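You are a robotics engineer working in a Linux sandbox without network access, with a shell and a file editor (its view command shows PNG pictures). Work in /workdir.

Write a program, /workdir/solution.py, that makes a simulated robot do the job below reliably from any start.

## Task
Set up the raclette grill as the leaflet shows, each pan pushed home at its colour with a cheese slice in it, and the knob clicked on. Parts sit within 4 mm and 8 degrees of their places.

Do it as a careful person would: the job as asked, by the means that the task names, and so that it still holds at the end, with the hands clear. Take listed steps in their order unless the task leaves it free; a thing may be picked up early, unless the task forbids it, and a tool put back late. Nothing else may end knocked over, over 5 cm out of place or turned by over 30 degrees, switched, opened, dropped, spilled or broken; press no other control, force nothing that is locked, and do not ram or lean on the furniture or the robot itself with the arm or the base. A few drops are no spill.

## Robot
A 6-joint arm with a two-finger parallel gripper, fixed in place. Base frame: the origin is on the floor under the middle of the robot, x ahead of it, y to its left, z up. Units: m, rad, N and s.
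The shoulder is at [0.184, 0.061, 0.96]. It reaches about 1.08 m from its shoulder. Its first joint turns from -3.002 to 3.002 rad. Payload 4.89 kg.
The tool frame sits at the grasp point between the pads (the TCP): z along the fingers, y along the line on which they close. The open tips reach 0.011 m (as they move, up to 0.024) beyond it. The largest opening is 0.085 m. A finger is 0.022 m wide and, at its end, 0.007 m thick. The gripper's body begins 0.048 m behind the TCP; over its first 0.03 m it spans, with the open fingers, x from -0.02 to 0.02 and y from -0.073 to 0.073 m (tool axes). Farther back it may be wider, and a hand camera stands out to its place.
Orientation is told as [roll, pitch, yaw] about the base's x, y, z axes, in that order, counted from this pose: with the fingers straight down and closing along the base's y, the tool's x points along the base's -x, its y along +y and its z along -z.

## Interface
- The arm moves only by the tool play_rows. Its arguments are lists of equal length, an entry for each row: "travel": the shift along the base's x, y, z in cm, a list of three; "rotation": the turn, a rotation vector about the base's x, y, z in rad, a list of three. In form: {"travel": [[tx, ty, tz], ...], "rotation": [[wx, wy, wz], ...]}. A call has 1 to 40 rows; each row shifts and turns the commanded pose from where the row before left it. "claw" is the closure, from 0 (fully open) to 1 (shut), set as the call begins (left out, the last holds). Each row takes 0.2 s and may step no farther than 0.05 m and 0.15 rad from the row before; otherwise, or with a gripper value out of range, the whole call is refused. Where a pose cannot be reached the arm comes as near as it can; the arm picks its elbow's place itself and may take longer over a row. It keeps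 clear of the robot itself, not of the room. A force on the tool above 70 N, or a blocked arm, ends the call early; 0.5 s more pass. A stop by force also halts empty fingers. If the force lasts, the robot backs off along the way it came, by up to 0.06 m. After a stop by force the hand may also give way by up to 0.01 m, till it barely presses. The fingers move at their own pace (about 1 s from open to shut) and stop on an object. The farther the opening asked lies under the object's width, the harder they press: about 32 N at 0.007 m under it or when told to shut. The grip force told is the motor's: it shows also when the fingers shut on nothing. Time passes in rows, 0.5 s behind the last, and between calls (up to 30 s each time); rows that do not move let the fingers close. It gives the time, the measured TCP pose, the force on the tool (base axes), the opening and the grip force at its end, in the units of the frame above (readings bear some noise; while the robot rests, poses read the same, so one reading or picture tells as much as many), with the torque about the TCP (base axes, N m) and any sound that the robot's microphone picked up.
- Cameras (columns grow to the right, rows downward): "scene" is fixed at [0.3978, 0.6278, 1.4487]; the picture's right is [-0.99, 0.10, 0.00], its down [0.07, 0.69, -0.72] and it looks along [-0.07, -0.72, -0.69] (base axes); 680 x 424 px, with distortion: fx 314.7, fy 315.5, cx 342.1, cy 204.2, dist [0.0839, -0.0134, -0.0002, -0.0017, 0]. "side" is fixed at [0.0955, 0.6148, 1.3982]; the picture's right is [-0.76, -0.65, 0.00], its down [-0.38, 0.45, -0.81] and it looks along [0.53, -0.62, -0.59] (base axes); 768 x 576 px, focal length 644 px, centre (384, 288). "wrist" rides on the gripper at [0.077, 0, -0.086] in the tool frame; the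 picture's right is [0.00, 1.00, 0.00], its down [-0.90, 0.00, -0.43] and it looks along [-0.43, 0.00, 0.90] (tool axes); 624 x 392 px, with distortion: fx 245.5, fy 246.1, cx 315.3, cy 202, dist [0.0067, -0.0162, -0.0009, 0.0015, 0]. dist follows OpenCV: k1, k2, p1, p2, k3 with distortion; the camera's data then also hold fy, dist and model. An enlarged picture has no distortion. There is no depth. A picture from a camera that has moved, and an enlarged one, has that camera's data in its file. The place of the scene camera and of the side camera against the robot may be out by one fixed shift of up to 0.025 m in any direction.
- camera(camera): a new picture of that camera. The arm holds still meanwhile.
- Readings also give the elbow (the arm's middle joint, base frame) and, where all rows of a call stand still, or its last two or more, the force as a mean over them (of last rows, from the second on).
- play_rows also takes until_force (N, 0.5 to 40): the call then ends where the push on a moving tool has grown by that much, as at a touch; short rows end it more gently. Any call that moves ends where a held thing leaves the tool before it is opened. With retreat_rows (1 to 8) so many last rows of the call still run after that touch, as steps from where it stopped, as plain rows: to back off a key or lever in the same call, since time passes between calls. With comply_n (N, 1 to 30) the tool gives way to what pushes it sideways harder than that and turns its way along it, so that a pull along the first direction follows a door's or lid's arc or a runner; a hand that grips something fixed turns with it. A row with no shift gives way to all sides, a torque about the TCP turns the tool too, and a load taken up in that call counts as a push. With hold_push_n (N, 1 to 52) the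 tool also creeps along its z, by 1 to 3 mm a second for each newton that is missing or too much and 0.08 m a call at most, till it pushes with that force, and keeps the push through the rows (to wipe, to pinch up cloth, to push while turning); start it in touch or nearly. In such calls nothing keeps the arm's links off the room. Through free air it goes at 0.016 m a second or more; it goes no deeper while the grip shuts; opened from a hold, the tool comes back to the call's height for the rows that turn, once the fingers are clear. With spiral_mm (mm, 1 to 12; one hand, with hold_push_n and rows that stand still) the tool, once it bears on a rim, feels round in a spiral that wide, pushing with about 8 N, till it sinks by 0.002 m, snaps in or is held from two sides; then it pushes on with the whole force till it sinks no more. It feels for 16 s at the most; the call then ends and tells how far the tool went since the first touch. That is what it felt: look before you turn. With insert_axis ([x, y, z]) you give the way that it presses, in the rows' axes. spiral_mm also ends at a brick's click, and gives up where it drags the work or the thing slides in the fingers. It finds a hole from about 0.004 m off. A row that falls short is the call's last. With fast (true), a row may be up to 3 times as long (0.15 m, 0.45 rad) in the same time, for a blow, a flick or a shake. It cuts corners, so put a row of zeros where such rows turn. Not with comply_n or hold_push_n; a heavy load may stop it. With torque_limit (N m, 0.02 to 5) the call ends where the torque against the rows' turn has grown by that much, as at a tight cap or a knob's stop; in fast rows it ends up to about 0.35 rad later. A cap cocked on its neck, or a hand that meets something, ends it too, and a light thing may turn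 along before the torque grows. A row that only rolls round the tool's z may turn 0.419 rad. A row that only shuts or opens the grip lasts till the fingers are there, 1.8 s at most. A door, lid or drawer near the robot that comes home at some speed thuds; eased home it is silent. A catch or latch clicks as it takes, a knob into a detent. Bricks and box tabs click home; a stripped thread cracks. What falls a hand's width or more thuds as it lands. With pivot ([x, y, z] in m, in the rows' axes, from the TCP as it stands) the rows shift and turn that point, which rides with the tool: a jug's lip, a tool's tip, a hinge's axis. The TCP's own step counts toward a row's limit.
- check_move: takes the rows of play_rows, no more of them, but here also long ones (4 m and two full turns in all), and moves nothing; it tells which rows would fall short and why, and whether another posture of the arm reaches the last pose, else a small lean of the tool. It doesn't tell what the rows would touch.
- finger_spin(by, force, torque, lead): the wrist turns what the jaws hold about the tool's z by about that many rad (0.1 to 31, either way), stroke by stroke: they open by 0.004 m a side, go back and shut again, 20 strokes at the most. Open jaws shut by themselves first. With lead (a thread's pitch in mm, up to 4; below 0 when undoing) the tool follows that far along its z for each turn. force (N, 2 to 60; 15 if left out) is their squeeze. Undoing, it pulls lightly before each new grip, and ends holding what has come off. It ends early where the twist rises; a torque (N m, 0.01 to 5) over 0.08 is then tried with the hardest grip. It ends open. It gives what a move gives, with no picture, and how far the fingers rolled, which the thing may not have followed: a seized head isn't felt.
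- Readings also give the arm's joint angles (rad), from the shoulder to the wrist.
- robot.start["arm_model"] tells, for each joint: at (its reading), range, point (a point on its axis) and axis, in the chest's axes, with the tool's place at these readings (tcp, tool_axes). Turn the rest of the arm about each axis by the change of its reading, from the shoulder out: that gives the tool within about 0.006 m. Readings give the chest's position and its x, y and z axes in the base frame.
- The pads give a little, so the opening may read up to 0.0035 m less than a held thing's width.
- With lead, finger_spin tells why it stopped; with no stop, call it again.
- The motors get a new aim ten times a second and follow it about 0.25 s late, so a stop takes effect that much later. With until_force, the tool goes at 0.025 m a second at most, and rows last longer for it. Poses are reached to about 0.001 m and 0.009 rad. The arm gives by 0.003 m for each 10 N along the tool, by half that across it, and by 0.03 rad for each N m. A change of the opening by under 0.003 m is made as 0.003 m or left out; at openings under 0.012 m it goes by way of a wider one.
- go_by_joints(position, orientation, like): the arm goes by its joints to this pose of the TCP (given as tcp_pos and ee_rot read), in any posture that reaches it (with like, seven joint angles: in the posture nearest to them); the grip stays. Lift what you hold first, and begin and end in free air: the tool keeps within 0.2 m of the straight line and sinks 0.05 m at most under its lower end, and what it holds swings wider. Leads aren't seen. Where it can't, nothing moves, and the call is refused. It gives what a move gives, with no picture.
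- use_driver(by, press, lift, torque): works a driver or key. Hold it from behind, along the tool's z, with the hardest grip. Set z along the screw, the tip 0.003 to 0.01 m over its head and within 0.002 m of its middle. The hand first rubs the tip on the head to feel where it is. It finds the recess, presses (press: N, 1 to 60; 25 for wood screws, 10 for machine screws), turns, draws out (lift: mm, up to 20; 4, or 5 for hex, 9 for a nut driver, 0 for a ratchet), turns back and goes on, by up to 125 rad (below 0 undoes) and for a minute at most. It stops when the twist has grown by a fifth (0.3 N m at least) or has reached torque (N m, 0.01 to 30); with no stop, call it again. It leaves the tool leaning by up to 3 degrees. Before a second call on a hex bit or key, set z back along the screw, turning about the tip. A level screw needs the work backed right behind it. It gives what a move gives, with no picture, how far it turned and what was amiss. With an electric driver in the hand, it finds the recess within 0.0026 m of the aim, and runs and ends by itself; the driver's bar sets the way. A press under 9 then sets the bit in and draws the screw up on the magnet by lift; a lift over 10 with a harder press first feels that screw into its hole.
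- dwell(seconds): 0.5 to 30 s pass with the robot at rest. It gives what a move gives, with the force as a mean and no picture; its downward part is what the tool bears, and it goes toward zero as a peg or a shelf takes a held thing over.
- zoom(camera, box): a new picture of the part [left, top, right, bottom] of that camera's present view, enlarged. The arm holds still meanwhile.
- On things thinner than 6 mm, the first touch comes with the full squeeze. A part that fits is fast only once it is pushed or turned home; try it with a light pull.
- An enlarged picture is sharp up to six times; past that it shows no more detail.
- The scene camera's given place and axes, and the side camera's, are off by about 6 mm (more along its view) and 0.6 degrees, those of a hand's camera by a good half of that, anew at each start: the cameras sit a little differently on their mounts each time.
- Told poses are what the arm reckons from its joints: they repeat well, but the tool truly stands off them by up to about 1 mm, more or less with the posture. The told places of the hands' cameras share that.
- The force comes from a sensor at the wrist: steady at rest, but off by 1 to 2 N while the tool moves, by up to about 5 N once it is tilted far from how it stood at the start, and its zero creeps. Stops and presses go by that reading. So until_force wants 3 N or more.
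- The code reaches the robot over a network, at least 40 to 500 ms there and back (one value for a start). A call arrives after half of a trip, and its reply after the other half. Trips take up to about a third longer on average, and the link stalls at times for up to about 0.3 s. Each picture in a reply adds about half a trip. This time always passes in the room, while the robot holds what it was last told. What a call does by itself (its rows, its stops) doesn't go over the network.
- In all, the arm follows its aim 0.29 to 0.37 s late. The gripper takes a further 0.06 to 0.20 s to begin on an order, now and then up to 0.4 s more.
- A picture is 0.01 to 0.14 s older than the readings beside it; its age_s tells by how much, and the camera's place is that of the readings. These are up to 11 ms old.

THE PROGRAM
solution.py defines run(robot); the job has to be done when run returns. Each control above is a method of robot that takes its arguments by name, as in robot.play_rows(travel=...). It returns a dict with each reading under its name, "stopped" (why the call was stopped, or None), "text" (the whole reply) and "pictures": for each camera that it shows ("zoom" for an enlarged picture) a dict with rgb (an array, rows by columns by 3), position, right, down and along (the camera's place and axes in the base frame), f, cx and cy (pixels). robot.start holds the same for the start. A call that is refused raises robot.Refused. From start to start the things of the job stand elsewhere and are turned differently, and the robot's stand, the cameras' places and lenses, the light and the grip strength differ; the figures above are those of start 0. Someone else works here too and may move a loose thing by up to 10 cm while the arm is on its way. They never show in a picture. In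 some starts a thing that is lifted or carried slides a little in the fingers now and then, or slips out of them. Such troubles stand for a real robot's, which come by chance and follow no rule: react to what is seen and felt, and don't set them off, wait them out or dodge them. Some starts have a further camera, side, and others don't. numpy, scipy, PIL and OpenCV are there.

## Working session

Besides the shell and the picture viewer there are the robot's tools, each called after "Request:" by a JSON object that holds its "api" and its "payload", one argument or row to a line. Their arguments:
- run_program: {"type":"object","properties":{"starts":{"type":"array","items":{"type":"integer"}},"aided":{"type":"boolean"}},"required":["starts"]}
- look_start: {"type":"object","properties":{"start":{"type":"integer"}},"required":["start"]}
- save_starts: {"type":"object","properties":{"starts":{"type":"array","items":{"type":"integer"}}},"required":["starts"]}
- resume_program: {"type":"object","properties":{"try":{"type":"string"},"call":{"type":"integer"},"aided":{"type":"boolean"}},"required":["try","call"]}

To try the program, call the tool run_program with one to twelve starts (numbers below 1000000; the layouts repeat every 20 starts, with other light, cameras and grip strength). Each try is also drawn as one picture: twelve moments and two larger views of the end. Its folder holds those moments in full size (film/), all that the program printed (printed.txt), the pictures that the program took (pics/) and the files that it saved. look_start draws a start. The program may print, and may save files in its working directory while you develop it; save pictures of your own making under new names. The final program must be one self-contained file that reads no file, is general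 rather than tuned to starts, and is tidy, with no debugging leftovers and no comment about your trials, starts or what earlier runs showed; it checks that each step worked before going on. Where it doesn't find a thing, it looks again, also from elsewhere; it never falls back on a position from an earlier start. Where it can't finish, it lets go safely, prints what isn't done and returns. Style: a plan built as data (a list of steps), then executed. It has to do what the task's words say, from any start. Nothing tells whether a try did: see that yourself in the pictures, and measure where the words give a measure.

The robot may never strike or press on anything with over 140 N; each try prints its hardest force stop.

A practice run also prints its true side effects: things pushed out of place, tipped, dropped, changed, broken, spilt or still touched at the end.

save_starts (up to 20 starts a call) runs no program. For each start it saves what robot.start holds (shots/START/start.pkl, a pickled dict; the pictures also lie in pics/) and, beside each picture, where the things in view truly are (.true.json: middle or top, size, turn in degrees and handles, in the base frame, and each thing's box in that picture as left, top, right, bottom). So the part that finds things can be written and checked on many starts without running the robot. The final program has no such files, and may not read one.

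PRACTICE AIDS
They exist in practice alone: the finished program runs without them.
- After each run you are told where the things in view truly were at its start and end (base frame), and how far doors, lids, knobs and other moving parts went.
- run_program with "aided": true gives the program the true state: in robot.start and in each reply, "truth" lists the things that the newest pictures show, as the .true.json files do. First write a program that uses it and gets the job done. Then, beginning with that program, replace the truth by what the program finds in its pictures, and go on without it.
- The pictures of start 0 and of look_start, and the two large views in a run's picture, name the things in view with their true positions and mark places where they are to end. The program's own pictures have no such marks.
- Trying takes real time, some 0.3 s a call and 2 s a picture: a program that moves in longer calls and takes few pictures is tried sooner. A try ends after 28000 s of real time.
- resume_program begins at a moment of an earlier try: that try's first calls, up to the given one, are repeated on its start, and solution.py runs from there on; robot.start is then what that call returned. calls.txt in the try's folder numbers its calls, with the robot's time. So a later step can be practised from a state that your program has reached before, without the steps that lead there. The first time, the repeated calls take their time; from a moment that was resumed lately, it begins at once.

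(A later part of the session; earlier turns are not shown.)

Request:
{"api": "run_program", "payload": {
  "starts": [1,4,7,8,9,11],
  "aided": true
}}

```text
start 1: the program ran to its end; ended at 1701 s after 890 calls; force stops 0; side effects: none; picture: runs/018_start1/film.png
truly, at the start (base frame, m): raclette grill middle [0.468, 0.044, 0.784], turned -88.0 degrees; red raclette pan middle [0.379, 0.325, 0.755], turned 0.0 degrees; yellow raclette pan middle [0.458, 0.325, 0.755], turned 0.0 degrees; green raclette pan middle [0.537, 0.325, 0.755], turned 0.0 degrees; blue raclette pan middle [0.616, 0.325, 0.755], turned 0.0 degrees; raclette slice middle [0.393, 0.447, 0.771], turned -90.0 degrees; raclette slice middle [0.603, 0.447, 0.771], turned -90.0 degrees; raclette slice middle [0.463, 0.447, 0.771], turned -90.0 degrees; raclette slice middle [0.533, 0.447, 0.771], turned -90.0 degrees; ribbed plate middle [0.548, -0.25, 0.76], turned -90.0 degrees; pancake plate middle [0.411, -0.25, 0.76], turned -90.0 degrees; cheese scraper middle [0.562, -0.373, 0.802], turned -90.0 degrees; cheese scraper middle [0.506, -0.373, 0.802], turned -90.0 degrees; cheese scraper middle [0.45, -0.373, 0.802], turned -90.0 degrees; cheese scraper middle [0.394, -0.373, 0.802], turned -90.0 degrees; heat knob middle [0.623, -0.37, 0.756], turned -90.0 degrees
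truly, at the end (base frame, m): raclette grill middle [0.468, 0.044, 0.784], turned -88.0 degrees; red raclette pan middle [0.377, 0.333, 0.755], turned 4.0 degrees; yellow raclette pan middle [0.456, 0.33, 0.755], turned 2.0 degrees; green raclette pan middle [0.433, 0.01, 0.769], turned -89.0 degrees; blue raclette pan middle [0.612, 0.316, 0.755], turned -2.0 degrees; raclette slice middle [0.617, 0.354, 0.754], turned -92.0 degrees; raclette slice middle [0.372, 0.361, 0.758], turned -88.0 degrees; raclette slice middle [0.466, 0.013, 0.768], turned -179.0 degrees; raclette slice middle [0.454, 0.364, 0.754], turned -89.0 degrees; ribbed plate middle [0.466, 0.115, 0.828], turned -88.0 degrees; pancake plate middle [0.411, -0.25, 0.76], turned -90.0 degrees; cheese scraper middle [0.562, -0.373, 0.802], turned -90.0 degrees; cheese scraper middle [0.506, -0.373, 0.802], turned -90.0 degrees; cheese scraper middle [0.45, -0.373, 0.802], turned -90.0 degrees; cheese scraper middle [0.394, -0.373, 0.802], turned -90.0 degrees; heat knob middle [0.623, -0.37, 0.756], turned -90.0 degrees

start 4: the program ran to its end; ended at 1093 s after 684 calls; force stops 0; side effects: none; picture: runs/018_start4/film.png
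truly, at the start (base frame, m): raclette grill middle [0.617, 0.047, 0.784], turned -85.0 degrees; red raclette pan middle [0.529, 0.325, 0.755], turned 0.0 degrees; yellow raclette pan middle [0.608, 0.325, 0.755], turned 0.0 degrees; green raclette pan middle [0.687, 0.325, 0.755], turned 0.0 degrees; blue raclette pan middle [0.766, 0.325, 0.755], turned 0.0 degrees; raclette slice middle [0.543, 0.447, 0.771], turned -90.0 degrees; raclette slice middle [0.753, 0.447, 0.771], turned -90.0 degrees; raclette slice middle [0.613, 0.447, 0.771], turned -90.0 degrees; raclette slice middle [0.683, 0.447, 0.771], turned -90.0 degrees; ribbed plate middle [0.716, -0.288, 0.76], turned 11.0 degrees; pancake plate middle [0.558, -0.261, 0.76], turned -89.0 degrees; cheese scraper middle [0.712, -0.38, 0.802], turned -89.0 degrees; cheese scraper middle [0.656, -0.381, 0.802], turned -89.0 degrees; cheese scraper middle [0.6, -0.383, 0.802], turned -89.0 degrees; cheese scraper middle [0.544, -0.384, 0.802], turned -89.0 degrees; heat knob middle [0.773, -0.375, 0.756], turned -89.0 degrees
truly, at the end (base frame, m): raclette grill middle [0.617, 0.047, 0.784], turned -85.0 degrees; red raclette pan middle [0.573, 0.148, 0.769], turned -85.0 degrees; yellow raclette pan middle [0.577, 0.079, 0.769], turned -85.0 degrees; green raclette pan middle [0.583, 0.01, 0.769], turned -85.0 degrees; blue raclette pan middle [0.59, -0.058, 0.769], turned -85.0 degrees; raclette slice middle [0.625, -0.053, 0.768], turned -175.0 degrees; raclette slice middle [0.608, 0.152, 0.768], turned -175.0 degrees; raclette slice middle [0.619, 0.011, 0.768], turned -175.0 degrees; raclette slice middle [0.613, 0.08, 0.768], turned -173.0 degrees; ribbed plate middle [0.611, 0.118, 0.828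], turned -85.0 degrees; pancake plate middle [0.624, -0.021, 0.828], turned -85.0 degrees; cheese scraper middle [0.562, 0.197, 0.836], turned 5.0 degrees; cheese scraper middle [0.59, 0.201, 0.836], turned 5.0 degrees; cheese scraper middle [0.615, 0.202, 0.836], turned 5.0 degrees; cheese scraper middle [0.643, 0.206, 0.836], turned 5.0 degrees; heat knob middle [0.616, -0.108, 0.829], turned -74.0 degrees

start 7: the program ran to its end; ended at 1245 s after 626 calls; force stops 0; side effects: none; picture: runs/018_start7/film.png
truly, at the start (base frame, m): raclette grill middle [0.553, 0.19, 0.784], turned -90.0 degrees; red raclette pan middle [0.428, 0.461, 0.755], turned 0.0 degrees; yellow raclette pan middle [0.507, 0.461, 0.755], turned 0.0 degrees; green raclette pan middle [0.586, 0.462, 0.755], turned 0.0 degrees; blue raclette pan middle [0.665, 0.462, 0.755], turned 0.0 degrees; raclette slice middle [0.441, 0.583, 0.771], turned -90.0 degrees; raclette slice middle [0.651, 0.584, 0.771], turned -90.0 degrees; raclette slice middle [0.511, 0.584, 0.771], turned -90.0 degrees; raclette slice middle [0.581, 0.584, 0.771], turned -90.0 degrees; ribbed plate middle [0.593, -0.112, 0.76], turned -88.0 degrees; pancake plate middle [0.456, -0.117, 0.76], turned -88.0 degrees; cheese scraper middle [0.612, -0.234, 0.802], turned -88.0 degrees; cheese scraper middle [0.556, -0.236, 0.802], turned -88.0 degrees; cheese scraper middle [0.5, -0.239, 0.802], turned -88.0 degrees; cheese scraper middle [0.444, -0.241, 0.802], turned -88.0 degrees; heat knob middle [0.677, -0.243, 0.756], turned -2.0 degrees
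truly, at the end (base frame, m): raclette grill middle [0.553, 0.19, 0.784], turned -90.0 degrees; red raclette pan middle [0.517, 0.293, 0.769], turned -90.0 degrees; yellow raclette pan middle [0.518, 0.224, 0.769], turned -89.0 degrees; green raclette pan middle [0.518, 0.155, 0.769], turned -90.0 degrees; blue raclette pan middle [0.518, 0.086, 0.769], turned -90.0 degrees; raclette slice middle [0.556, 0.087, 0.768], turned -90.0 degrees; raclette slice middle [0.552, 0.29, 0.768], turned -180.0 degrees; raclette slice middle [0.553, 0.223, 0.768], turned 180.0 degrees; ribbed plate middle [0.554, 0.261, 0.828], turned -90.0 degrees; pancake plate middle [0.554, 0.121, 0.828], turned -90.0 degrees; cheese scraper middle [0.513, 0.344, 0.836], turned 0.0 degrees; cheese scraper middle [0.54, 0.345, 0.836], turned 0.0 degrees; cheese scraper middle [0.568, 0.346, 0.836], turned 0.0 degrees; cheese scraper middle [0.594, 0.346, 0.836], turned 0.0 degrees; heat knob middle [0.538, 0.035, 0.829], turned -2.0 degrees; walnut tray middle [0.544, -0.149, 0.755], turned -88.0 degrees

start 8: the program ran to its end; ended at 1490 s after 894 calls; force stops 0; side effects: none; picture: runs/018_start8/film.png
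truly, at the start (base frame, m): raclette grill middle [0.551, 0.196, 0.784], turned -84.0 degrees; red raclette pan middle [0.48, 0.475, 0.755], turned 0.0 degrees; yellow raclette pan middle [0.559, 0.475, 0.755], turned 0.0 degrees; green raclette pan middle [0.638, 0.474, 0.755], turned 0.0 degrees; blue raclette pan middle [0.717, 0.474, 0.755], turned 0.0 degrees; raclette slice middle [0.493, 0.597, 0.771], turned -90.0 degrees; raclette slice middle [0.703, 0.597, 0.771], turned -90.0 degrees; raclette slice middle [0.563, 0.597, 0.771], turned -90.0 degrees; raclette slice middle [0.633, 0.597, 0.771], turned -90.0 degrees; ribbed plate middle [0.648, -0.1, 0.76], turned -90.0 degrees; pancake plate middle [0.511, -0.1, 0.76], turned -90.0 degrees; cheese scraper middle [0.662, -0.223, 0.802], turned -90.0 degrees; cheese scraper middle [0.606, -0.223, 0.802], turned -90.0 degrees; cheese scraper middle [0.55, -0.223, 0.802], turned -90.0 degrees; cheese scraper middle [0.494, -0.223, 0.802], turned -90.0 degrees; heat knob middle [0.723, -0.22, 0.756], turned -90.0 degrees
truly, at the end (base frame, m): raclette grill middle [0.551, 0.196, 0.784], turned -84.0 degrees; red raclette pan middle [0.505, 0.296, 0.769], turned -84.0 degrees; yellow raclette pan middle [0.513, 0.227, 0.769], turned -84.0 degrees; green raclette pan middle [0.519, 0.158, 0.769], turned -84.0 degrees; blue raclette pan middle [0.526, 0.089, 0.769], turned -84.0 degrees; raclette slice middle [0.558, 0.092, 0.768], turned 96.0 degrees; raclette slice middle [0.54, 0.296, 0.768], turned -174.0 degrees; raclette slice middle [0.553, 0.159, 0.768], turned -174.0 degrees; raclette slice middle [0.549, 0.229, 0.768], turned -176.0 degrees; ribbed plate middle [0.544, 0.267, 0.828], turned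 -84.0 degrees; pancake plate middle [0.559, 0.127, 0.828], turned -84.0 degrees; cheese scraper middle [0.493, 0.346, 0.836], turned 6.0 degrees; cheese scraper middle [0.521, 0.348, 0.836], turned 6.0 degrees; cheese scraper middle [0.547, 0.352, 0.836], turned 6.0 degrees; cheese scraper middle [0.574, 0.355, 0.836], turned 6.0 degrees; heat knob middle [0.552, 0.04, 0.829], turned -84.0 degrees

start 9: the program ran to its end; ended at 1701 s after 1008 calls; force stops 0; side effects: none; picture: runs/018_start9/film.png
truly, at the start (base frame, m): raclette grill middle [0.503, 0.04, 0.784], turned -90.0 degrees; red raclette pan middle [0.38, 0.325, 0.755], turned 0.0 degrees; yellow raclette pan middle [0.459, 0.325, 0.755], turned 0.0 degrees; green raclette pan middle [0.538, 0.325, 0.755], turned 0.0 degrees; blue raclette pan middle [0.617, 0.324, 0.755], turned 0.0 degrees; raclette slice middle [0.393, 0.447, 0.771], turned -90.0 degrees; raclette slice middle [0.603, 0.447, 0.771], turned -90.0 degrees; raclette slice middle [0.463, 0.447, 0.771], turned -90.0 degrees; raclette slice middle [0.533, 0.447, 0.771], turned -90.0 degrees; ribbed plate middle [0.548, -0.25, 0.76], turned -90.0 degrees; pancake plate middle [0.411, -0.25, 0.76], turned -90.0 degrees; cheese scraper middle [0.562, -0.373, 0.802], turned -90.0 degrees; cheese scraper middle [0.506, -0.373, 0.802], turned -90.0 degrees; cheese scraper middle [0.45, -0.373, 0.802], turned -90.0 degrees; cheese scraper middle [0.394, -0.373, 0.802], turned -90.0 degrees; heat knob middle [0.623, -0.37, 0.756], turned -90.0 degrees
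truly, at the end (base frame, m): raclette grill middle [0.405, 0.094, 0.784], turned -75.0 degrees; red raclette pan middle [0.343, 0.186, 0.769], turned -75.0 degrees; yellow raclette pan middle [0.449, 0.35, 0.755], turned -5.0 degrees; green raclette pan middle [0.528, 0.344, 0.755], turned -5.0 degrees; blue raclette pan middle [0.606, 0.337, 0.755], turned -5.0 degrees; raclette slice middle [0.612, 0.372, 0.754], turned -96.0 degrees; raclette slice middle [0.378, 0.192, 0.768], turned -165.0 degrees; raclette slice middle [0.534, 0.379, 0.754], turned -95.0 degrees; raclette slice middle [0.455, 0.385, 0.754], turned -96.0 degrees; ribbed plate middle [0.386, 0.161, 0.828], turned -75.0 degrees; pancake plate middle [0.423, 0.026, 0.828], turned -75.0 degrees; cheese scraper middle [0.556, -0.373, 0.802], turned -89.0 degrees; cheese scraper middle [0.501, -0.375, 0.802], turned -88.0 degrees; cheese scraper middle [0.376, 0.248, 0.836], turned 15.0 degrees; cheese scraper middle [0.402, 0.256, 0.836], turned 15.0 degrees; heat knob middle [0.432, -0.059, 0.829], turned -74.0 degrees

start 11: the program ran to its end; ended at 1147 s after 652 calls; force stops 0; side effects: none; picture: runs/018_start11/film.png
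truly, at the start (base frame, m): raclette grill middle [0.653, 0.09, 0.784], turned -90.0 degrees; red raclette pan middle [0.52, 0.381, 0.755], turned -3.0 degrees; yellow raclette pan middle [0.599, 0.377, 0.755], turned -3.0 degrees; green raclette pan middle [0.678, 0.372, 0.755], turned -3.0 degrees; blue raclette pan middle [0.756, 0.368, 0.755], turned -3.0 degrees; raclette slice middle [0.54, 0.502, 0.771], turned -93.0 degrees; raclette slice middle [0.75, 0.491, 0.771], turned -93.0 degrees; raclette slice middle [0.61, 0.498, 0.771], turned -93.0 degrees; raclette slice middle [0.68, 0.495, 0.771], turned -93.0 degrees; ribbed plate middle [0.698, -0.2, 0.76], turned -90.0 degrees; pancake plate middle [0.561, -0.2, 0.76], turned -90.0 degrees; cheese scraper middle [0.712, -0.323, 0.802], turned -90.0 degrees; cheese scraper middle [0.656, -0.323, 0.802], turned -90.0 degrees; cheese scraper middle [0.6, -0.323, 0.802], turned -90.0 degrees; cheese scraper middle [0.544, -0.323, 0.802], turned -90.0 degrees; heat knob middle [0.773, -0.32, 0.756], turned -90.0 degrees
truly, at the end (base frame, m): raclette grill middle [0.653, 0.09, 0.784], turned -90.0 degrees; red raclette pan middle [0.616, 0.193, 0.769], turned -90.0 degrees; yellow raclette pan middle [0.617, 0.125, 0.769], turned -90.0 degrees; green raclette pan middle [0.617, 0.056, 0.769], turned -90.0 degrees; blue raclette pan middle [0.617, -0.014, 0.769], turned -90.0 degrees; raclette slice middle [0.654, -0.014, 0.768], turned -90.0 degrees; raclette slice middle [0.651, 0.191, 0.768], turned -179.0 degrees; raclette slice middle [0.652, 0.054, 0.768], turned -179.0 degrees; raclette slice middle [0.652, 0.122, 0.768], turned 180.0 degrees; ribbed plate middle [0.654, 0.16, 0.828], turned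 -90.0 degrees; pancake plate middle [0.654, 0.019, 0.828], turned -90.0 degrees; cheese scraper middle [0.613, 0.245, 0.836], turned -1.0 degrees; cheese scraper middle [0.64, 0.245, 0.836], turned 0.0 degrees; cheese scraper middle [0.667, 0.245, 0.836], turned 0.0 degrees; cheese scraper middle [0.695, 0.246, 0.836], turned 0.0 degrees; heat knob middle [0.638, -0.065, 0.829], turned -91.0 degrees
```

```bash
cd /workdir; cat > dev/l.sh <<'E'
#!/bin/bash
# brief log: only troubles
for d in /workdir/runs/$1*; do echo "== $(basename $d)"; grep -v '^$' $d/printed.txt | grep -E "^To |^Not|try [2-9]|FAIL|MISSING|UNDONE|Error|^end|heard.*thud|stopped" | cut -c1-${2:-150} | head -${3:-14}; done
E
chmod +x dev/l.sh; dev/l.sh 018 150 16
```

```text
== 018_start1
      ! 124s stopped stopped in row 14: the held thing left the tool; the commanded pose is now the measured one [606.1 366.5 886.9]
To lay a slice in the blue pan: the arm fell short.
    FAIL holds slice v[15] sup 0.12(max 0.16) d [0. 0. 0.] [ 0. -0. -0.] err [-11.6  -1.4  28.6] yaw -3.4 tilt 26.1/10
    UNDONE [-3.7 -1.5 28.6] [  0.1 -26.1  -0.2]
[152s] lay a slice in the blue pan try 2
      ! 193s stopped stopped in row 1: the held thing left the tool; the commanded pose is now the measured one [651.  357.9 780.7]
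    UNDONE [ 3.2  5.  -4.6] [0.5 0.2 0.1]
[234s] lay a slice in the blue pan try 3
To lay a slice in the blue pan: there is no way to grip the cheese slice.
    UNDONE [ 3.2  5.  -4.6] [0.5 0.2 0.1]
[237s] lay a slice in the blue pan try 4
To lay a slice in the blue pan: there is no way to grip the cheese slice.
    UNDONE [ 3.2  5.  -4.6] [0.5 0.2 0.1]
[239s] lay a slice in the blue pan try 5
To lay a slice in the blue pan: there is no way to grip the cheese slice.
    UNDONE [ 3.2  5.  -4.6] [0.5 0.2 0.1]
== 018_start11
    UNDONE [2.1 2.6 0.5] [1.9 0.5 0.3]
[734s] set the pancake plate on try 2
      ! 837s stopped stopped in row 5: it sank and bears again, or is held from two sides; the commanded pose is now the measured one [638.5 -65.2 851
end 1147.2 cpu 132.466505842 
== 018_start4
      ! 98s heard: thud
      ! 98s stopped stopped in row 11: the held thing left the tool; the commanded pose is now the measured one [620.7 422.3 884. ]
    FAIL holds slice v[11] sup 0.11(max 0.22) d [0. 0. 0.] [ 0. -0.  0.] err [  7.  -25.5  81.4] yaw 34.0 tilt 65.8/90
To lay a slice in the blue pan: it slipped out of the fingers.
    FAIL holds slice v[12] sup 0.12(max 0.22) d [0. 0. 0.] [ 0. -0.  0.] err [  7.  -25.5  81.4] yaw 34.0 tilt 65.8/90
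    UNDONE [-145.3   61.6  100.7] [ 19.9 -63.6  30.4]
[108s] lay a slice in the blue pan try 2
    FAIL study slice v[13, 14] sup 0.05(max 0.14) d [0. 0. 0.] [-0. -0. -0.] err [  7.  -25.5  81.4] yaw 34.0 tilt 65.8/90
      ! 500s stopped stopped in row 1: the held thing left the tool; the commanded pose is now the measured one [742.7 447.2 800.2]
To click the knob on: the fingers missed the knob.
    UNDONE [280.2 132.6 -72.9] [-0. -0. -6.]
[734s] click the knob on try 2
    FAIL study knob v[72, 73] sup 0.00(max 0.00) d [0. 0. 0.] [-0.  0.  0.] err [ 21.3 -61.9  -0.1] yaw -11.8 tilt 0.0/0
      ! 822s stopped stopped in row 5: it sank and bears again, or is held from two sides; the commanded pose is now the measured one [ 616.  -107.9  
end 1093.0 cpu 100.909719829 
== 018_start7
    UNDONE [-1.7  2.5  0.6] [ 2.  -0.8 -0.1]
[742s] set the ribbed plate on try 2
      ! 931s stopped stopped in row 5: it sank and bears again, or is held from two sides; the commanded pose is now the measured one [537.9  34.2 851
end 1244.7 cpu 117.110770816 
== 018_start8
[208s] lay a slice in the blue pan try 2
To lay a slice in the blue pan: there is no way to grip the cheese slice.
    UNDONE [ 0.3 -3.8  0.5] [-0.5 -0.2 -0.2]
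[212s] lay a slice in the blue pan try 3
To lay a slice in the blue pan: there is no way to grip the cheese slice.
    UNDONE [ 0.3 -3.8  0.5] [-0.5 -0.2 -0.2]
[214s] lay a slice in the blue pan try 4
To lay a slice in the blue pan: there is no way to grip the cheese slice.
    UNDONE [ 0.3 -3.8  0.5] [-0.5 -0.2 -0.2]
[216s] lay a slice in the blue pan try 5
To lay a slice in the blue pan: there is no way to grip the cheese slice.
    UNDONE [ 0.3 -3.8  0.5] [-0.5 -0.2 -0.2]
[218s] lay a slice in the blue pan try 6
To lay a slice in the blue pan: there is no way to grip the cheese slice.
    UNDONE [ 0.3 -3.8  0.5] [-0.5 -0.2 -0.2]
    FAIL study yellow v[41, 42] sup 0.31(max 0.40) d [0. 0. 0.] [-0.  0.  0.] err [-2.1 -0.6 -0.8] yaw -0.1 tilt 0.0/0
== 018_start9
    FAIL study grill v[15, 16] sup 0.21(max 0.22) d [0. 0. 0.] [ 0.  0. -0.] err [83.7  3.8 -0.5] yaw 1.0 tilt 0.0/0
To push the blue pan home: there is no way to grip the blue pan.
    UNDONE [-396.8  227.5  -13.8] [-0.   0.  91.2]
[191s] push the blue pan home try 2
To push the blue pan home: there is no way to grip the blue pan.
    UNDONE [-397.   227.6  -13.7] [-0.  -0.  91.2]
[208s] push the blue pan home try 3
To push the blue pan home: there is no way to grip the blue pan.
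    UNDONE [-396.8  227.3  -13.7] [-0.  -0.  91.2]
[227s] push the blue pan home try 4
To push the blue pan home: there is no way to grip the blue pan.
    UNDONE [-396.8  227.6  -13.7] [-0.  -0.  91.2]
[246s] push the blue pan home try 5
To push the blue pan home: there is no way to grip the blue pan.
    UNDONE [-396.8  227.5  -13.7] [-0.  -0.  91.2]
[265s] push the blue pan home try 6
```

```bash
cd /workdir; grep -v '^$' runs/018_start9/printed.txt | cut -c1-190 | head -75
```

```text
    fit survey grill v[2, 3, 4] sup 0.70 d [0. 0. 0.] [0. 0. 0.] err [-0.3 -0.2 -0.5] yaw -0.0 tilt 0.0/0
[53s] mount [ 0.1  0.8 -7.1] [0.3 0.2 0.2] grill [502.7  39.8 739.5] -90.0 trays [(array([498., 361., 739.]), np.float64(0.0)), (array([ 498., -282.,  739.]), np.float64(-0.1))]
  stock blue pan [0.58, 0] [617. 324. 754.] 0 err [-0.2  0.5 -0.5] yaw -0.1 tilt 0.0/0
  stock green pan [0.58, 0] [538. 325. 754.] 0 err [ 0.1 -0.3 -0.5] yaw -0.5 tilt 0.0/0
  stock yellow pan [0.44, 0] [459. 325. 754.] 0 err [-0.  -0.1 -0.6] yaw -0.4 tilt 0.0/0
  stock red pan [0.54, 0] [380. 325. 755.] 0 err [ 0.1 -0.2 -0.4] yaw 0.2 tilt 0.0/0
  stock pancake plate [0.32, 0.65] [ 411. -251.  759.] -90 err [-0.2 -0.9 -0.6] yaw -0.0 tilt 0.0/0
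  stock ribbed plate [0.3, 0.45] [ 544. -250.  759.] -90 err [-4.4 -0.3 -0.5] yaw -0.3 tilt 0.0/0
  stock cheese slice [0.8, 0] [394. 447. 770.] 90 err [ 0.5 -0.3 -0.5] yaw 0.0 tilt 90.0/90
  stock cheese slice [0.77, 0] [464. 447. 770.] 90 err [ 0.7 -0.3 -0.5] yaw 0.0 tilt 90.0/90
  stock cheese slice [0.77, 0] [534. 447. 770.] 90 err [ 0.8 -0.3 -0.5] yaw 0.0 tilt 90.0/90
  stock cheese slice [0.71, 0] [604. 446. 771.] 90 err [ 0.8 -0.6 -0.5] yaw 0.0 tilt 90.0/90
  stock scraper [0, 0.47] [ 392. -374.  802.] 90 err [-1.6 -1.2 -0.5] yaw -0.1 tilt 0.0/1
  stock scraper [0, 0.42] [ 449. -373.  802.] 90 err [-1.4 -0.1 -0.5] yaw -0.1 tilt 0.0/1
  stock scraper [0, 0.42] [ 504. -373.  802.] 90 err [-2.  -0.1 -0.5] yaw -0.1 tilt 0.0/1
  stock scraper [0, 0.33] [ 561. -374.  802.] 90 err [-0.9 -1.  -0.5] yaw -0.1 tilt 0.0/1
  stock knob [0.3, 0.32] [ 626. -375.  756.] -1 err [ 3.1 -5.5 -0.5] yaw -0.5 tilt 0.0/0
[53s] lay a slice in the blue pan try 1
    choose 0 pick [383. 447. 800.   0.  -0. -30.] put [636. 360. 787.  -0.   0.  35.] 16
    fit fetch slice v[10] sup 0.62 d [ 0.  -0.1 -0. ] [-0.  -0.   0.1] err [ 0.5 -0.3 -0.5] yaw 0.1 tilt 90.0/90
    weight 0.8 op 47.6 g 1.1
    fit holds slice v[11] sup 0.70->0.85#4 d [-3.3  0.   4.7] [-0.   6.8  0. ] err [-0.6 -0.2 -6.4] yaw 0.3 tilt 18.1/25
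    fit put blue v[12] sup 0.78 d [-0.4 -0.4  0. ] [-0. -0.  0.] err [-0.6  0.1 -0.5] yaw -0.1 tilt 0.0/0
    fit study blue v[13, 14] sup 0.61 d [ 0.2  0.9 -0. ] [ 0. -0. -0.] err [-0.4  1.  -0.5] yaw -0.1 tilt 0.0/0
    fit study slice v[13, 14] sup 0.42->0.65#1 d [ 2.7 -1.3  0.8] [ 0.8 -0.3 -0.3] err [-0.6 -0.1  0.3] yaw -0.5 tilt 0.8/0
    DONE [ 2.7 -1.3  0.8] [ 0.8 -0.3 -0.3]
[139s] push the blue pan home try 1
    FAIL study grill v[15, 16] sup 0.21(max 0.22) d [0. 0. 0.] [ 0.  0. -0.] err [83.7  3.8 -0.5] yaw 1.0 tilt 0.0/0
    candidates grill v[17, 18] [(0.73, [418.0, 36.0, 739.0], 0), (0.48, [427.0, 34.0, 739.0], 0), (0.32, [440.0, 36.0, 739.0], 0)] truth [([0.419, 0.036, 0.784], -91.0, 0)]
    fit study grill v[19, 20] sup 0.65 d [-0.1  0.1 -0.2] [ 0. -0.  0.] err [-0.7  0.2 -0.8] yaw -0.3 tilt 0.0/0
To push the blue pan home: there is no way to grip the blue pan.
    UNDONE [-396.8  227.5  -13.8] [-0.   0.  91.2]
[191s] push the blue pan home try 2
    fit study grill v[21, 22] sup 0.63 d [ 0.  -0.2 -0. ] [ 0. -0.  0.] err [-0.7  0.  -0.8] yaw -0.3 tilt 0.0/0
To push the blue pan home: there is no way to grip the blue pan.
    UNDONE [-397.   227.6  -13.7] [-0.  -0.  91.2]
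[208s] push the blue pan home try 3
    fit study grill v[23, 24] sup 0.65 d [ 0.   0.3 -0. ] [ 0. -0. -0.] err [-0.6  0.3 -0.8] yaw -0.4 tilt 0.0/0
To push the blue pan home: there is no way to grip the blue pan.
    UNDONE [-396.8  227.3  -13.7] [-0.  -0.  91.2]
[227s] push the blue pan home try 4
    fit study grill v[25, 26] sup 0.66 d [-0.1 -0.2 -0. ] [ 0. -0.  0.] err [-0.7  0.2 -0.8] yaw -0.3 tilt 0.0/0
To push the blue pan home: there is no way to grip the blue pan.
    UNDONE [-396.8  227.6  -13.7] [-0.  -0.  91.2]
[246s] push the blue pan home try 5
    fit study grill v[27, 28] sup 0.64 d [ 0.  0. -0.] [ 0. -0. -0.] err [-0.7  0.2 -0.8] yaw -0.3 tilt 0.0/0
To push the blue pan home: there is no way to grip the blue pan.
    UNDONE [-396.8  227.5  -13.7] [-0.  -0.  91.2]
[265s] push the blue pan home try 6
    fit study grill v[29, 30] sup 0.68 d [0.1 0.1 0. ] [ 0. -0. -0.] err [-0.6  0.3 -0.8] yaw -0.4 tilt 0.0/0
To push the blue pan home: there is no way to grip the blue pan.
    UNDONE [-396.9  227.2  -13.7] [-0.  -0.  91.2]
[284s] lay a slice in the green pan try 1
    choose 0 pick [453. 447. 800.   0.   0. -30.] put [557. 360. 787.  -0.  -0.  35.] 16
    fit fetch slice v[31] sup 0.65 d [-0.3  0.  -0. ] [-0. -0.  0.] err [ 0.4 -0.2 -0.5] yaw 0.0 tilt 90.0/90
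    weight 0.6 op 47.6 g 0.8
    fit holds slice v[32] sup 0.71->0.87#4 d [-3.6  0.   5. ] [-0.   6.9  0. ] err [-0.9 -0.6 -6.4] yaw 0.2 tilt 18.4/25
    fit put green v[33] sup 0.78 d [-0.8 -0.5  0. ] [-0.  -0.   0.1] err [-0.7 -0.8 -0.5] yaw -0.4 tilt 0.0/0
    fit study green v[34, 35] sup 0.55 d [0.2 0.7 0. ] [ 0.  -0.   0.1] err [-0.5 -0.1 -0.5] yaw -0.3 tilt 0.0/0
    fit study slice v[34, 35] sup 0.44->0.72#1 d [ 2.9 -0.5  0.5] [ 0.2 -0.4  0. ] err [-0.4 -0.3 -0. ] yaw -0.3 tilt 0.4/0
    DONE [ 3.  -0.5  0.5] [ 0.2 -0.4  0. ]
[337s] push the green pan home try 1
    fit study grill v[36, 37] sup 0.67 d [ 0.1  0.  -0. ] [ 0. -0. -0.] err [-0.6  0.4 -0.8] yaw -0.4 tilt 0.0/0
To push the green pan home: there is no way to grip the green pan.
    UNDONE [-325.9  148.   -13.7] [-0.  -0.  91.1]
[359s] push the green pan home try 2
    fit study grill v[38, 39] sup 0.64 d [-0.  -0.1 -0. ] [ 0.  -0.   0.1] err [-0.6  0.2 -0.8] yaw -0.3 tilt 0.0/0
To push the green pan home: there is no way to grip the green pan.
    UNDONE [-325.8  148.4  -13.7] [-0. -0. 91.]
[377s] push the green pan home try 3
    fit study grill v[40, 41] sup 0.67 d [ 0.  -0.1 -0. ] [ 0. -0. -0.] err [-0.5  0.2 -0.8] yaw -0.4 tilt 0.0/0
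To push the green pan home: there is no way to grip the green pan.
    UNDONE [-326.   148.1  -13.7] [-0.  -0.  91.1]
[396s] push the green pan home try 4
    fit study grill v[42, 43] sup 0.64 d [ 0.1  0.  -0. ] [ 0. -0. -0.] err [-0.4  0.2 -0.9] yaw -0.4 tilt 0.0/0
```

View /workdir/runs/018_start9/film.png

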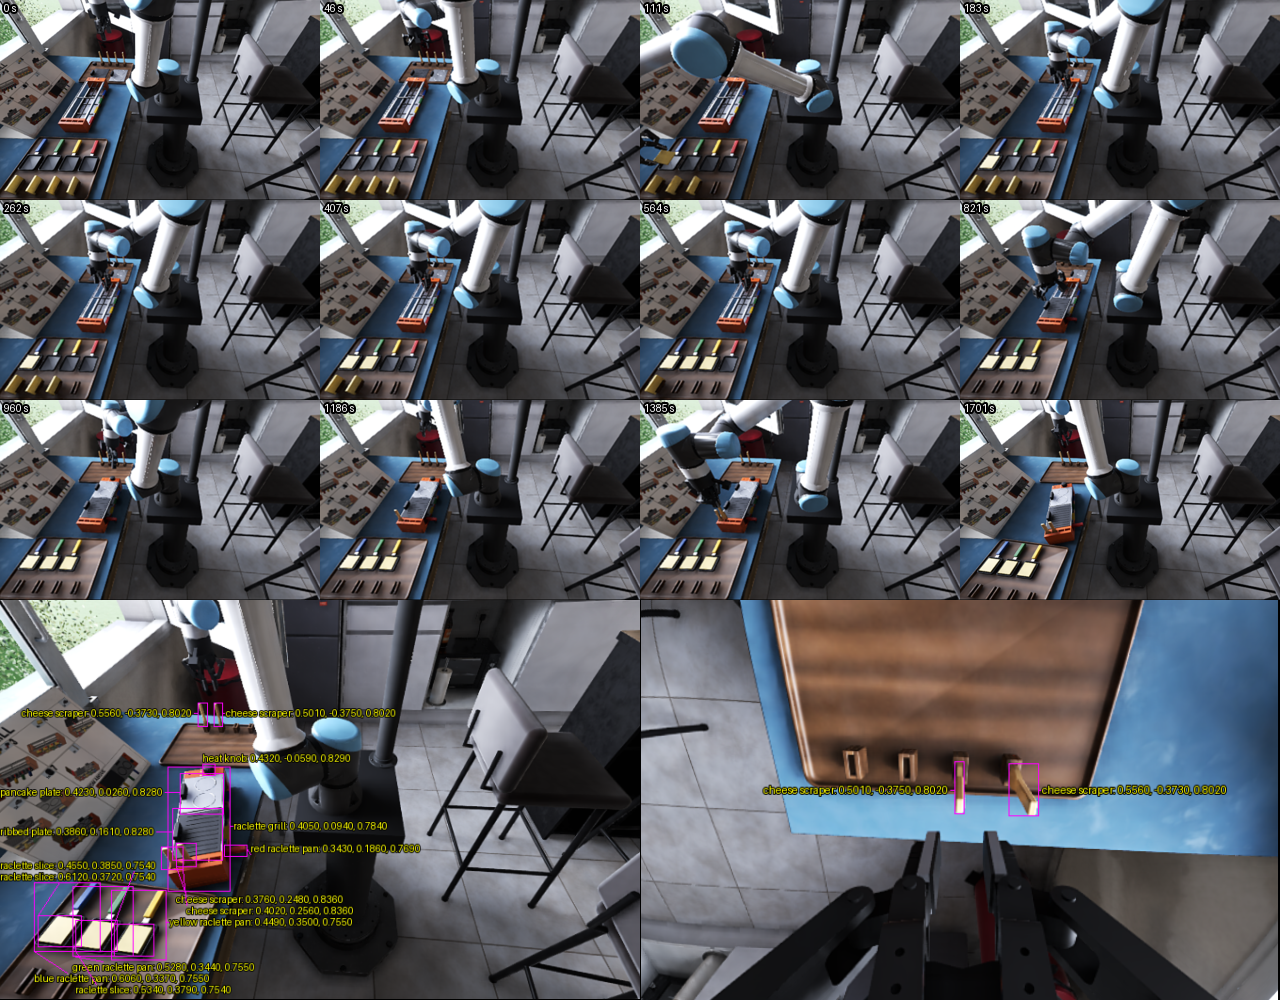

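```bash
cd /workdir; grep -v '^$' runs/018_start9/printed.txt | cut -c1-190 | awk '/lay a slice in the red pan try 1/{f=1} f' | grep -v "UNDONE" | head -120
```

```text
[624s] lay a slice in the red pan try 1
    choose 0 pick [593. 446. 800.   0.  -0. -30.] put [399. 360. 787.   0.  -0.  35.] 16
    fit fetch slice v[65] sup 0.69 d [-0.3  0.2 -0. ] [-0.  -0.   0.1] err [ 0.4 -0.4 -0.5] yaw 0.1 tilt 90.0/90
    weight 0.2 op 47.6 g 1.2
    fit holds slice v[66] sup 0.70->0.88#4 d [-3.6  0.   5. ] [ 0.  7. -0.] err [-0.4 -0.1 -6.6] yaw -0.7 tilt 18.1/25
    fit put red v[67] sup 0.65 d [-0.7 -0.3  0. ] [-0.  -0.  -0.1] err [-0.6 -0.5 -0.4] yaw 0.1 tilt 0.0/0
    fit study red v[68, 69] sup 0.55 d [0.1 0.7 0. ] [ 0.  -0.  -0.2] err [-0.5  0.2 -0.4] yaw -0.1 tilt 0.0/0
    fit study slice v[68, 69] sup 0.44->0.68#1 d [ 3.  -0.8  0.5] [ 1.2 -0.4  0.4] err [-0.5 -0.3  0.1] yaw -0.7 tilt 1.3/0
    DONE [ 3.  -0.7  0.5] [ 1.2 -0.4  0.4]
[677s] push the red pan home try 1
    fit study grill v[70, 71] sup 0.65 d [-0.1 -0.1 -0. ] [ 0.  -0.   0.1] err [-0.5  0.1 -0.9] yaw -0.3 tilt 0.0/0
    choose 0 pick [379. 276. 774.  90.  -0.  14.] put [336. 142. 788.  -1.   0.  14.] 16
    fit fetch red v[72] sup 0.70 d [ 0.1 -0.4 -0. ] [-0.  -0.  -0.1] err [-0.4 -0.2 -0.4] yaw -0.1 tilt 0.0/0
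    weight 1.0 op 16.0 g 39.6
    fit put grill v[73] sup 0.80 d [0. 0. 0.] [0. 0. 0.] err [-0.5  0.1 -0.9] yaw -0.3 tilt 0.0/0
    move 2/3N TOUCH short [0.8 0.  0.1] F [-0.6, -0.5, 0.7] op 16.0 g 40.2
    move 1/4N free short [-0.3  0.1  0.5] F [-1.3, 0.3, -0.5] op 16.0 g 40.2
    fit study grill v[74, 75] sup 0.62 d [ 0.3 -0.  -0. ] [-0. -0.  0.] err [-0.3  0.1 -0.9] yaw -0.3 tilt 0.0/0
    fit study red v[74, 75] sup 0.70 d [0.8 0.4 0.4] [0.3 0.2 0.2] err [-0.1 -0.2 -0.5] yaw -0.1 tilt 0.4/0
    fit study slice v[74, 75] sup 0.52 d [ 0.7 -0.4 -0.2] [ 0.   0.4 -0.3] err [ 0.  -0.2 -0.3] yaw -0.0 tilt 0.6/0
    DONE [-0.4  0.8  0.4] [-0.2  0.3  0.2]
[758s] set the ribbed plate on try 1
    choose 0 pick [ 589. -251.  781.  -90.    0.    0.] put [465. 104. 849. -91.   0.   0.] 16
    fit fetch ribbed v[76] sup 0.49->0.60#1 d [ 3.6 -0.5  0. ] [0.  0.  0.3] err [-0.8 -0.8 -0.5] yaw 0.0 tilt 0.0/0
    choose 0 pick [ 592. -251.  781.  -90.   -0.    0.] put [465. 104. 849. -91.   0.   0.] 16
    fit fetch ribbed v[77] sup 0.61 d [-0.  0.  0.] [0. 0. 0.] err [-0.9 -0.8 -0.5] yaw 0.1 tilt 0.0/0
    weight 2.6 op 12.1 g 39.9
    fit put grill v[78] sup 0.93 d [-0.3 -0.4  0. ] [ 0.  0. -0.] err [-0.6 -0.3 -0.9] yaw -0.3 tilt 0.0/0
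    move 1.5/3N TOUCH short [ 0.5 -0.2  1.9] F [-0.9, 0.2, -1.5] op 12.1 g 39.4
    move 2/12N free short [ 0.2 -0.1 -0.2] F [-0.4, 0.0, -2.0] op 12.1 g 39.9
    move 2/12N free short [-0.3  0.4 -0.1] F [-1.0, -0.6, -1.6] op 12.1 g 40.0
    move 2/12N free short [-0.4 -0.1 -0.2] F [-3.9, 0.2, -1.9] op 12.1 g 39.5
    move 2/12N free short [0.1 0.  0.4] F [-3.7, 0.3, -2.5] op 12.1 g 39.3
    fit study grill v[79, 80] sup 0.77 d [0.1 0.1 0. ] [ 0.   0.  -0.1] err [-0.4 -0.2 -0.9] yaw -0.4 tilt 0.0/0
    fit study ribbed v[79, 80] sup 0.60 d [ 0.4 -0.3 -0.5] [ 0.8 -0.4 -0. ] err [-0.4 -1.5 -1.4] yaw -0.4 tilt 0.9/0
    DONE [ 0.1  0.5 -0.5] [ 0.4  0.8 -0. ]
[829s] set the pancake plate on try 1
    choose 0 pick [ 456. -251.  781.  -90.    0.    0.] put [462. -34. 849. -91.   0.   0.] 16
    fit fetch pancake v[81] sup 0.77 d [-0.2  0.  -0. ] [0. 0. 0.] err [-0.4 -0.9 -0.6] yaw 0.0 tilt 0.0/0
    weight 3.1 op 12.1 g 39.3
    fit put grill v[82] sup 0.80 d [0. 0. 0.] [-0.  0.  0.] err [-0.4 -0.2 -0.9] yaw -0.4 tilt 0.0/0
    move 1.5/3N TOUCH short [0.3 0.3 2.1] F [0.1, 0.3, -1.4] op 12.1 g 39.8
    move 2/12N free short [-0.3  0.2 -0.1] F [0.1, 0.9, -1.3] op 12.1 g 39.8
    move 2/12N free short [ 0.5 -0.5 -0.1] F [-0.7, 0.9, -1.4] op 12.1 g 39.3
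    move 2/12N free short [-0.8  0.1 -0.2] F [-3.7, 0.8, -1.5] op 12.1 g 39.7
    move 2/12N free short [ 0.2 -0.4 -0.2] F [-5.0, -0.1, -2.3] op 12.1 g 39.5
    fit study grill v[83, 84] sup 0.66 d [ 0.3  0.2 -0. ] [ 0. -0. -0.] err [-0.1 -0.  -0.9] yaw -0.4 tilt 0.0/0
    fit study pancake v[83, 84] sup 0.64 d [ 0.3 -0.3  1. ] [-0.6  0.2 -0.1] err [-0.6  0.7  0.1] yaw -0.5 tilt 0.6/0
    DONE [0.5 0.2 1. ] [-0.2 -0.6 -0.1]
[896s] click the knob on try 1
    choose 0 pick [ 626. -375.  778.   -1.   -0.   -0.] put [ 400. -119.  851.   -1.    0.   -0.] 16
    fit fetch knob v[85] sup 0.14->0.42#3 d [-4.1  4.6  0. ] [-0.  0. -0.] err [-1.  -0.8 -0.5] yaw -0.5 tilt 0.0/0
    choose 0 pick [ 622. -371.  778.   -1.   -0.    0.] put [ 400. -119.  851.   -1.    0.   -0.] 16
    fit fetch knob v[86] sup 0.43 d [0.1 0.1 0. ] [-0.  0. -0.] err [-0.9 -0.7 -0.5] yaw -0.5 tilt 0.0/0
    weight 1.0 op 27.5 g 40.0
    fit put grill v[87] sup 0.65 d [-0.1 -0.1 -0. ] [ 0.  0. -0.] err [-0.2 -0.1 -0.9] yaw -0.4 tilt 0.0/0
      ! 942s heard: snap
      ! 942s stopped stopped in row 5: it sank and bears again, or is held from two sides; the commanded pose is now the measured one [ 400.3 -118.2  852.1]
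    click True [-0.4 -0.4 -7.7] 2.8s F [-1.1, 0.2, 1.3] the tool went since the first touch: [-0.0003, -0.0003, -0.0071]
    fit study grill v[88, 89] sup 0.51 d [-0.   0.5 -0. ] [0. 0. 0.] err [-0.3  0.4 -0.9] yaw -0.4 tilt 0.0/0
    fit study knob v[88, 89] sup 0.62 d [-0.3 -0.2  0.6] [ 0.1 -0.1 -0. ] err [-0.2 -0.4 -0.3] yaw -0.4 tilt 0.1/0
    DONE [ 0.2 -0.3  0.6] [ 0.1  0.1 -0. ]
[959s] stand scraper 1 in its slot try 1
    choose 0 pick [ 392. -374.  862.  -90.    0.   -0.] put [463. 190. 896.  -1.   0.  -0.] 16
    fit fetch scraper v[90] sup 0.48 d [ 0.1  0.7 -0. ] [-0.  -0.  -0.1] err [-0.4 -0.5 -0.5] yaw -0.2 tilt 0.0/1
    weight 0.7 op 6.8 g 39.9
    fit holds scraper v[91] sup 0.39 d [0.1 0.  0.1] [-0.  0.  0.] err [-0.4 -0.  -0.8] yaw -0.4 tilt 0.2/0
    fit put grill v[92] sup 0.85 d [-0.2 -0.5  0. ] [ 0. -0.  0.] err [-0.5 -0.  -0.9] yaw -0.4 tilt 0.0/0
    move 1.5/3N TOUCH short [-0.3  0.6  0.9] F [-0.4, 0.6, 0.8] op 6.8 g 39.7
    fit study grill v[93, 94] sup 0.67 d [-0.3  0.4  0. ] [ 0.  -0.  -0.2] err [-0.8  0.3 -0.9] yaw -0.6 tilt 0.0/0
    FAIL study scraper v[93, 94] sup 0.17(max 0.30) d [0. 0. 0.] [-0.  0. -0.] err [ 0.9  1.1 -0.9] yaw -0.6 tilt 0.0/2
    candidates scraper v[95, 96] [(0.16, [456.0, 175.0, 819.0], 0), (0.15, [487.0, 222.0, 740.0], 0), (0.11, [554.0, 316.0, 749.0], 90)] truth [([0.56, -0.373, 0.802], -90.0, 1), ([0.504, -0
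    candidates scraper v[97, 98] [] truth [([0.56, -0.373, 0.802], -90.0, 1), ([0.504, -0.373, 0.802], -90.0, 1), ([0.448, -0.373, 0.802], -90.0, 1), ([0.462, 0.189, 0.836], -1.0, 2)]
    candidates scraper v[99, 100] [(0.11, [472.0, 224.0, 740.0], 0), (0.1, [471.0, 250.0, 746.0], 0)] truth [([0.56, -0.373, 0.802], -90.0, 1), ([0.504, -0.373, 0.802], -90.0, 1), ([0.448, -
    candidates scraper v[101, 102] [] truth [([0.56, -0.373, 0.802], -90.0, 1), ([0.504, -0.373, 0.802], -90.0, 1), ([0.448, -0.373, 0.802], -90.0, 1), ([0.462, 0.189, 0.836], -1.0, 2)]
    candidates scraper v[103, 104] [] truth [([0.56, -0.373, 0.802], -90.0, 1), ([0.504, -0.373, 0.802], -90.0, 1), ([0.448, -0.373, 0.802], -90.0, 1), ([0.462, 0.189, 0.836], -1.0, 2)]
    candidates scraper v[105, 106] [] truth [([0.56, -0.373, 0.802], -90.0, 1), ([0.504, -0.373, 0.802], -90.0, 1), ([0.448, -0.373, 0.802], -90.0, 1), ([0.462, 0.189, 0.836], -1.0, 2)]
    candidates scraper v[107, 108] [] truth [([0.56, -0.373, 0.802], -90.0, 1), ([0.504, -0.373, 0.802], -90.0, 1), ([0.448, -0.373, 0.802], -90.0, 1), ([0.462, 0.189, 0.836], -1.0, 2)]
    candidates scraper v[109, 110] [] truth [([0.56, -0.373, 0.802], -90.0, 1), ([0.504, -0.373, 0.802], -90.0, 1), ([0.448, -0.373, 0.802], -90.0, 1), ([0.462, 0.189, 0.836], -1.0, 2)]
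    candidates scraper v[111, 112] [] truth [([0.56, -0.373, 0.802], -90.0, 1), ([0.504, -0.373, 0.802], -90.0, 1), ([0.448, -0.373, 0.802], -90.0, 1), ([0.462, 0.189, 0.836], -1.0, 2)]
    candidates scraper v[113, 114] [] truth [([0.56, -0.373, 0.802], -90.0, 1), ([0.504, -0.373, 0.802], -90.0, 1), ([0.448, -0.373, 0.802], -90.0, 1), ([0.462, 0.189, 0.836], -1.0, 2)]
    candidates scraper v[115, 116] [] truth [([0.56, -0.373, 0.802], -90.0, 1), ([0.504, -0.373, 0.802], -90.0, 1), ([0.448, -0.373, 0.802], -90.0, 1), ([0.462, 0.189, 0.836], -1.0, 2)]
    candidates scraper v[117, 118] [] truth [([0.56, -0.373, 0.802], -90.0, 1), ([0.504, -0.373, 0.802], -90.0, 1), ([0.448, -0.373, 0.802], -90.0, 1), ([0.462, 0.189, 0.836], -1.0, 2)]
    candidates scraper v[119, 120] [] truth [([0.56, -0.373, 0.802], -90.0, 1), ([0.504, -0.373, 0.802], -90.0, 1), ([0.448, -0.373, 0.802], -90.0, 1), ([0.462, 0.189, 0.836], -1.0, 2)]
To stand scraper 1 in its slot: the scraper is not to be seen.
[1190s] stand scraper 1 in its slot try 2
    candidates scraper v[121, 122] [] truth [([0.56, -0.373, 0.802], -90.0, 1), ([0.504, -0.373, 0.802], -90.0, 1), ([0.448, -0.373, 0.802], -90.0, 1), ([0.462, 0.189, 0.836], -1.0, 2)]
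    candidates scraper v[123, 124] [] truth [([0.56, -0.373, 0.802], -90.0, 1), ([0.504, -0.373, 0.802], -90.0, 1), ([0.448, -0.373, 0.802], -90.0, 1), ([0.462, 0.189, 0.836], -1.0, 2)]
    candidates scraper v[125, 126] [] truth [([0.56, -0.373, 0.802], -90.0, 1), ([0.504, -0.373, 0.802], -90.0, 1), ([0.448, -0.373, 0.802], -90.0, 1), ([0.462, 0.189, 0.836], -1.0, 2)]
    candidates scraper v[127, 128] [] truth [([0.56, -0.373, 0.802], -90.0, 1), ([0.504, -0.373, 0.802], -90.0, 1), ([0.448, -0.373, 0.802], -90.0, 1), ([0.462, 0.189, 0.836], -1.0, 2)]
    candidates scraper v[129, 130] [] truth [([0.56, -0.373, 0.802], -90.0, 1), ([0.504, -0.373, 0.802], -90.0, 1), ([0.448, -0.373, 0.802], -90.0, 1), ([0.462, 0.189, 0.836], -1.0, 2)]
    candidates scraper v[131, 132] [(0.12, [453.0, 243.0, 740.0], 0), (0.12, [472.0, 224.0, 740.0], 0), (0.1, [472.0, 244.0, 740.0], 0)] truth [([0.56, -0.373, 0.802], -90.0, 1), ([0.504, -0
    candidates scraper v[133, 134] [] truth [([0.56, -0.373, 0.802], -90.0, 1), ([0.504, -0.373, 0.802], -90.0, 1), ([0.448, -0.373, 0.802], -90.0, 1), ([0.462, 0.189, 0.836], -1.0, 2)]
    candidates scraper v[135, 136] [] truth [([0.56, -0.373, 0.802], -90.0, 1), ([0.504, -0.373, 0.802], -90.0, 1), ([0.448, -0.373, 0.802], -90.0, 1), ([0.462, 0.189, 0.836], -1.0, 2)]
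    candidates scraper v[137, 138] [] truth [([0.56, -0.373, 0.802], -90.0, 1), ([0.504, -0.373, 0.802], -90.0, 1), ([0.448, -0.373, 0.802], -90.0, 1), ([0.462, 0.189, 0.836], -1.0, 2)]
    candidates scraper v[139, 140] [] truth [([0.56, -0.373, 0.802], -90.0, 1), ([0.504, -0.373, 0.802], -90.0, 1), ([0.448, -0.373, 0.802], -90.0, 1), ([0.462, 0.189, 0.836], -1.0, 2)]
    candidates scraper v[141, 142] [] truth [([0.56, -0.373, 0.802], -90.0, 1), ([0.504, -0.373, 0.802], -90.0, 1), ([0.448, -0.373, 0.802], -90.0, 1), ([0.462, 0.189, 0.836], -1.0, 2)]
    candidates scraper v[143, 144] [] truth [([0.56, -0.373, 0.802], -90.0, 1), ([0.504, -0.373, 0.802], -90.0, 1), ([0.448, -0.373, 0.802], -90.0, 1), ([0.462, 0.189, 0.836], -1.0, 2)]
To stand scraper 1 in its slot: the scraper is not to be seen.
[1342s] stand scraper 1 in its slot try 3
To stand scraper 1 in its slot: the scraper is not to be seen.
[1344s] stand scraper 1 in its slot try 4
To stand scraper 1 in its slot: the scraper is not to be seen.
[1346s] stand scraper 1 in its slot try 5
To stand scraper 1 in its slot: the scraper is not to be seen.
[1348s] stand scraper 1 in its slot try 6
To stand scraper 1 in its slot: the scraper is not to be seen.
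[1350s] stand scraper 2 in its slot try 1
    choose 0 pick [ 449. -373.  862.  -90.    0.    0.] put [436. 191. 896.  -2.   0.  -0.] 16
    fit fetch scraper v[145] sup 0.26->0.36#1 d [-1.2 -0.5  0. ] [ 0.  -0.  -0.1] err [-0.6 -0.5 -0.5] yaw -0.2 tilt 0.0/1
    weight 0.0 op 6.8 g 39.6
    fit holds scraper v[146] sup 0.33->0.34#6 d [-3.   0.   0.4] [-0.   2.7  0. ] err [ 3.7 -0.1 -0.6] yaw 0.4 tilt 3.0/0
    fit put grill v[147] sup 0.80 d [-0.  -0.3  0. ] [0.  0.  0.1] err [-0.8 -0.  -0.9] yaw -0.5 tilt 0.0/0
    move 1.5/3N TOUCH short [ 1.5 -0.1  4.4] F [0.9, 0.3, 0.5] op 6.8 g 39.1
    fit study grill v[148, 149] sup 0.61 d [0.  0.2 0. ] [ 0.   0.  -0.1] err [-0.8  0.2 -0.9] yaw -0.6 tilt 0.0/0
    FAIL study scraper v[148, 149] sup 0.28(max 0.29) d [0. 0. 0.] [-0.  0.  0.] err [ 0.   0.8 -0.8] yaw -0.6 tilt 0.0/0
    candidates scraper v[150, 151] [(0.13, [461.0, 225.0, 740.0], 0), (0.12, [491.0, 229.0, 749.0], 90), (0.12, [520.0, 323.0, 749.0], 90)] truth [([0.559, -0.373, 0.802], -90.0, 1), ([0.503
    candidates scraper v[152, 153] [(0.17, [470.0, 226.0, 740.0], 0), (0.12, [577.0, 301.0, 749.0], 90), (0.1, [557.0, 329.0, 749.0], 90)] truth [([0.559, -0.373, 0.802], -90.0, 1), ([0.503,
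    candidates scraper v[154, 155] [(0.35, [420.0, 242.0, 749.0], 90), (0.3, [429.0, 235.0, 740.0], 0), (0.26, [400.0, 343.0, 749.0], 90)] truth [([0.559, -0.373, 0.802], -90.0, 1), ([0.503,
    FAIL study scraper v[156, 157] sup 0.03(max 0.05) d [0. 0. 0.] [-0. -0. -0.] err [ 10.7  41.4 -86.9] yaw -7.1 tilt 90.0/3
```

```bash
cd /workdir/dev; grep -v '^$' ../runs/018_start9/printed.txt | cut -c1-170 | tail -22 | head -12; python v.py 018_start9 90 91 93 94 145 146 148 149 154 155 156 157
```

```text
    worker.carry_out(plan)
    ~~~~~~~~~~~~~~~~^^^^^^
  File "solution.py", line 1231, in carry_out
    self.attempt(step)
    ~~~~~~~~~~~~^^^^^^
  File "solution.py", line 1331, in _p
    print(f"[{_D['t']:.0f}s] {step.words} try {step.tries+1}"); _attempt(self, step)
                                                                ~~~~~~~~^^^^^^^^^^^^
  File "solution.py", line 1223, in attempt
    self.put(step, self.fetch(step))
                   ~~~~~~~~~~^^^^^^
  File "solution.py", line 1112, in fetch
```

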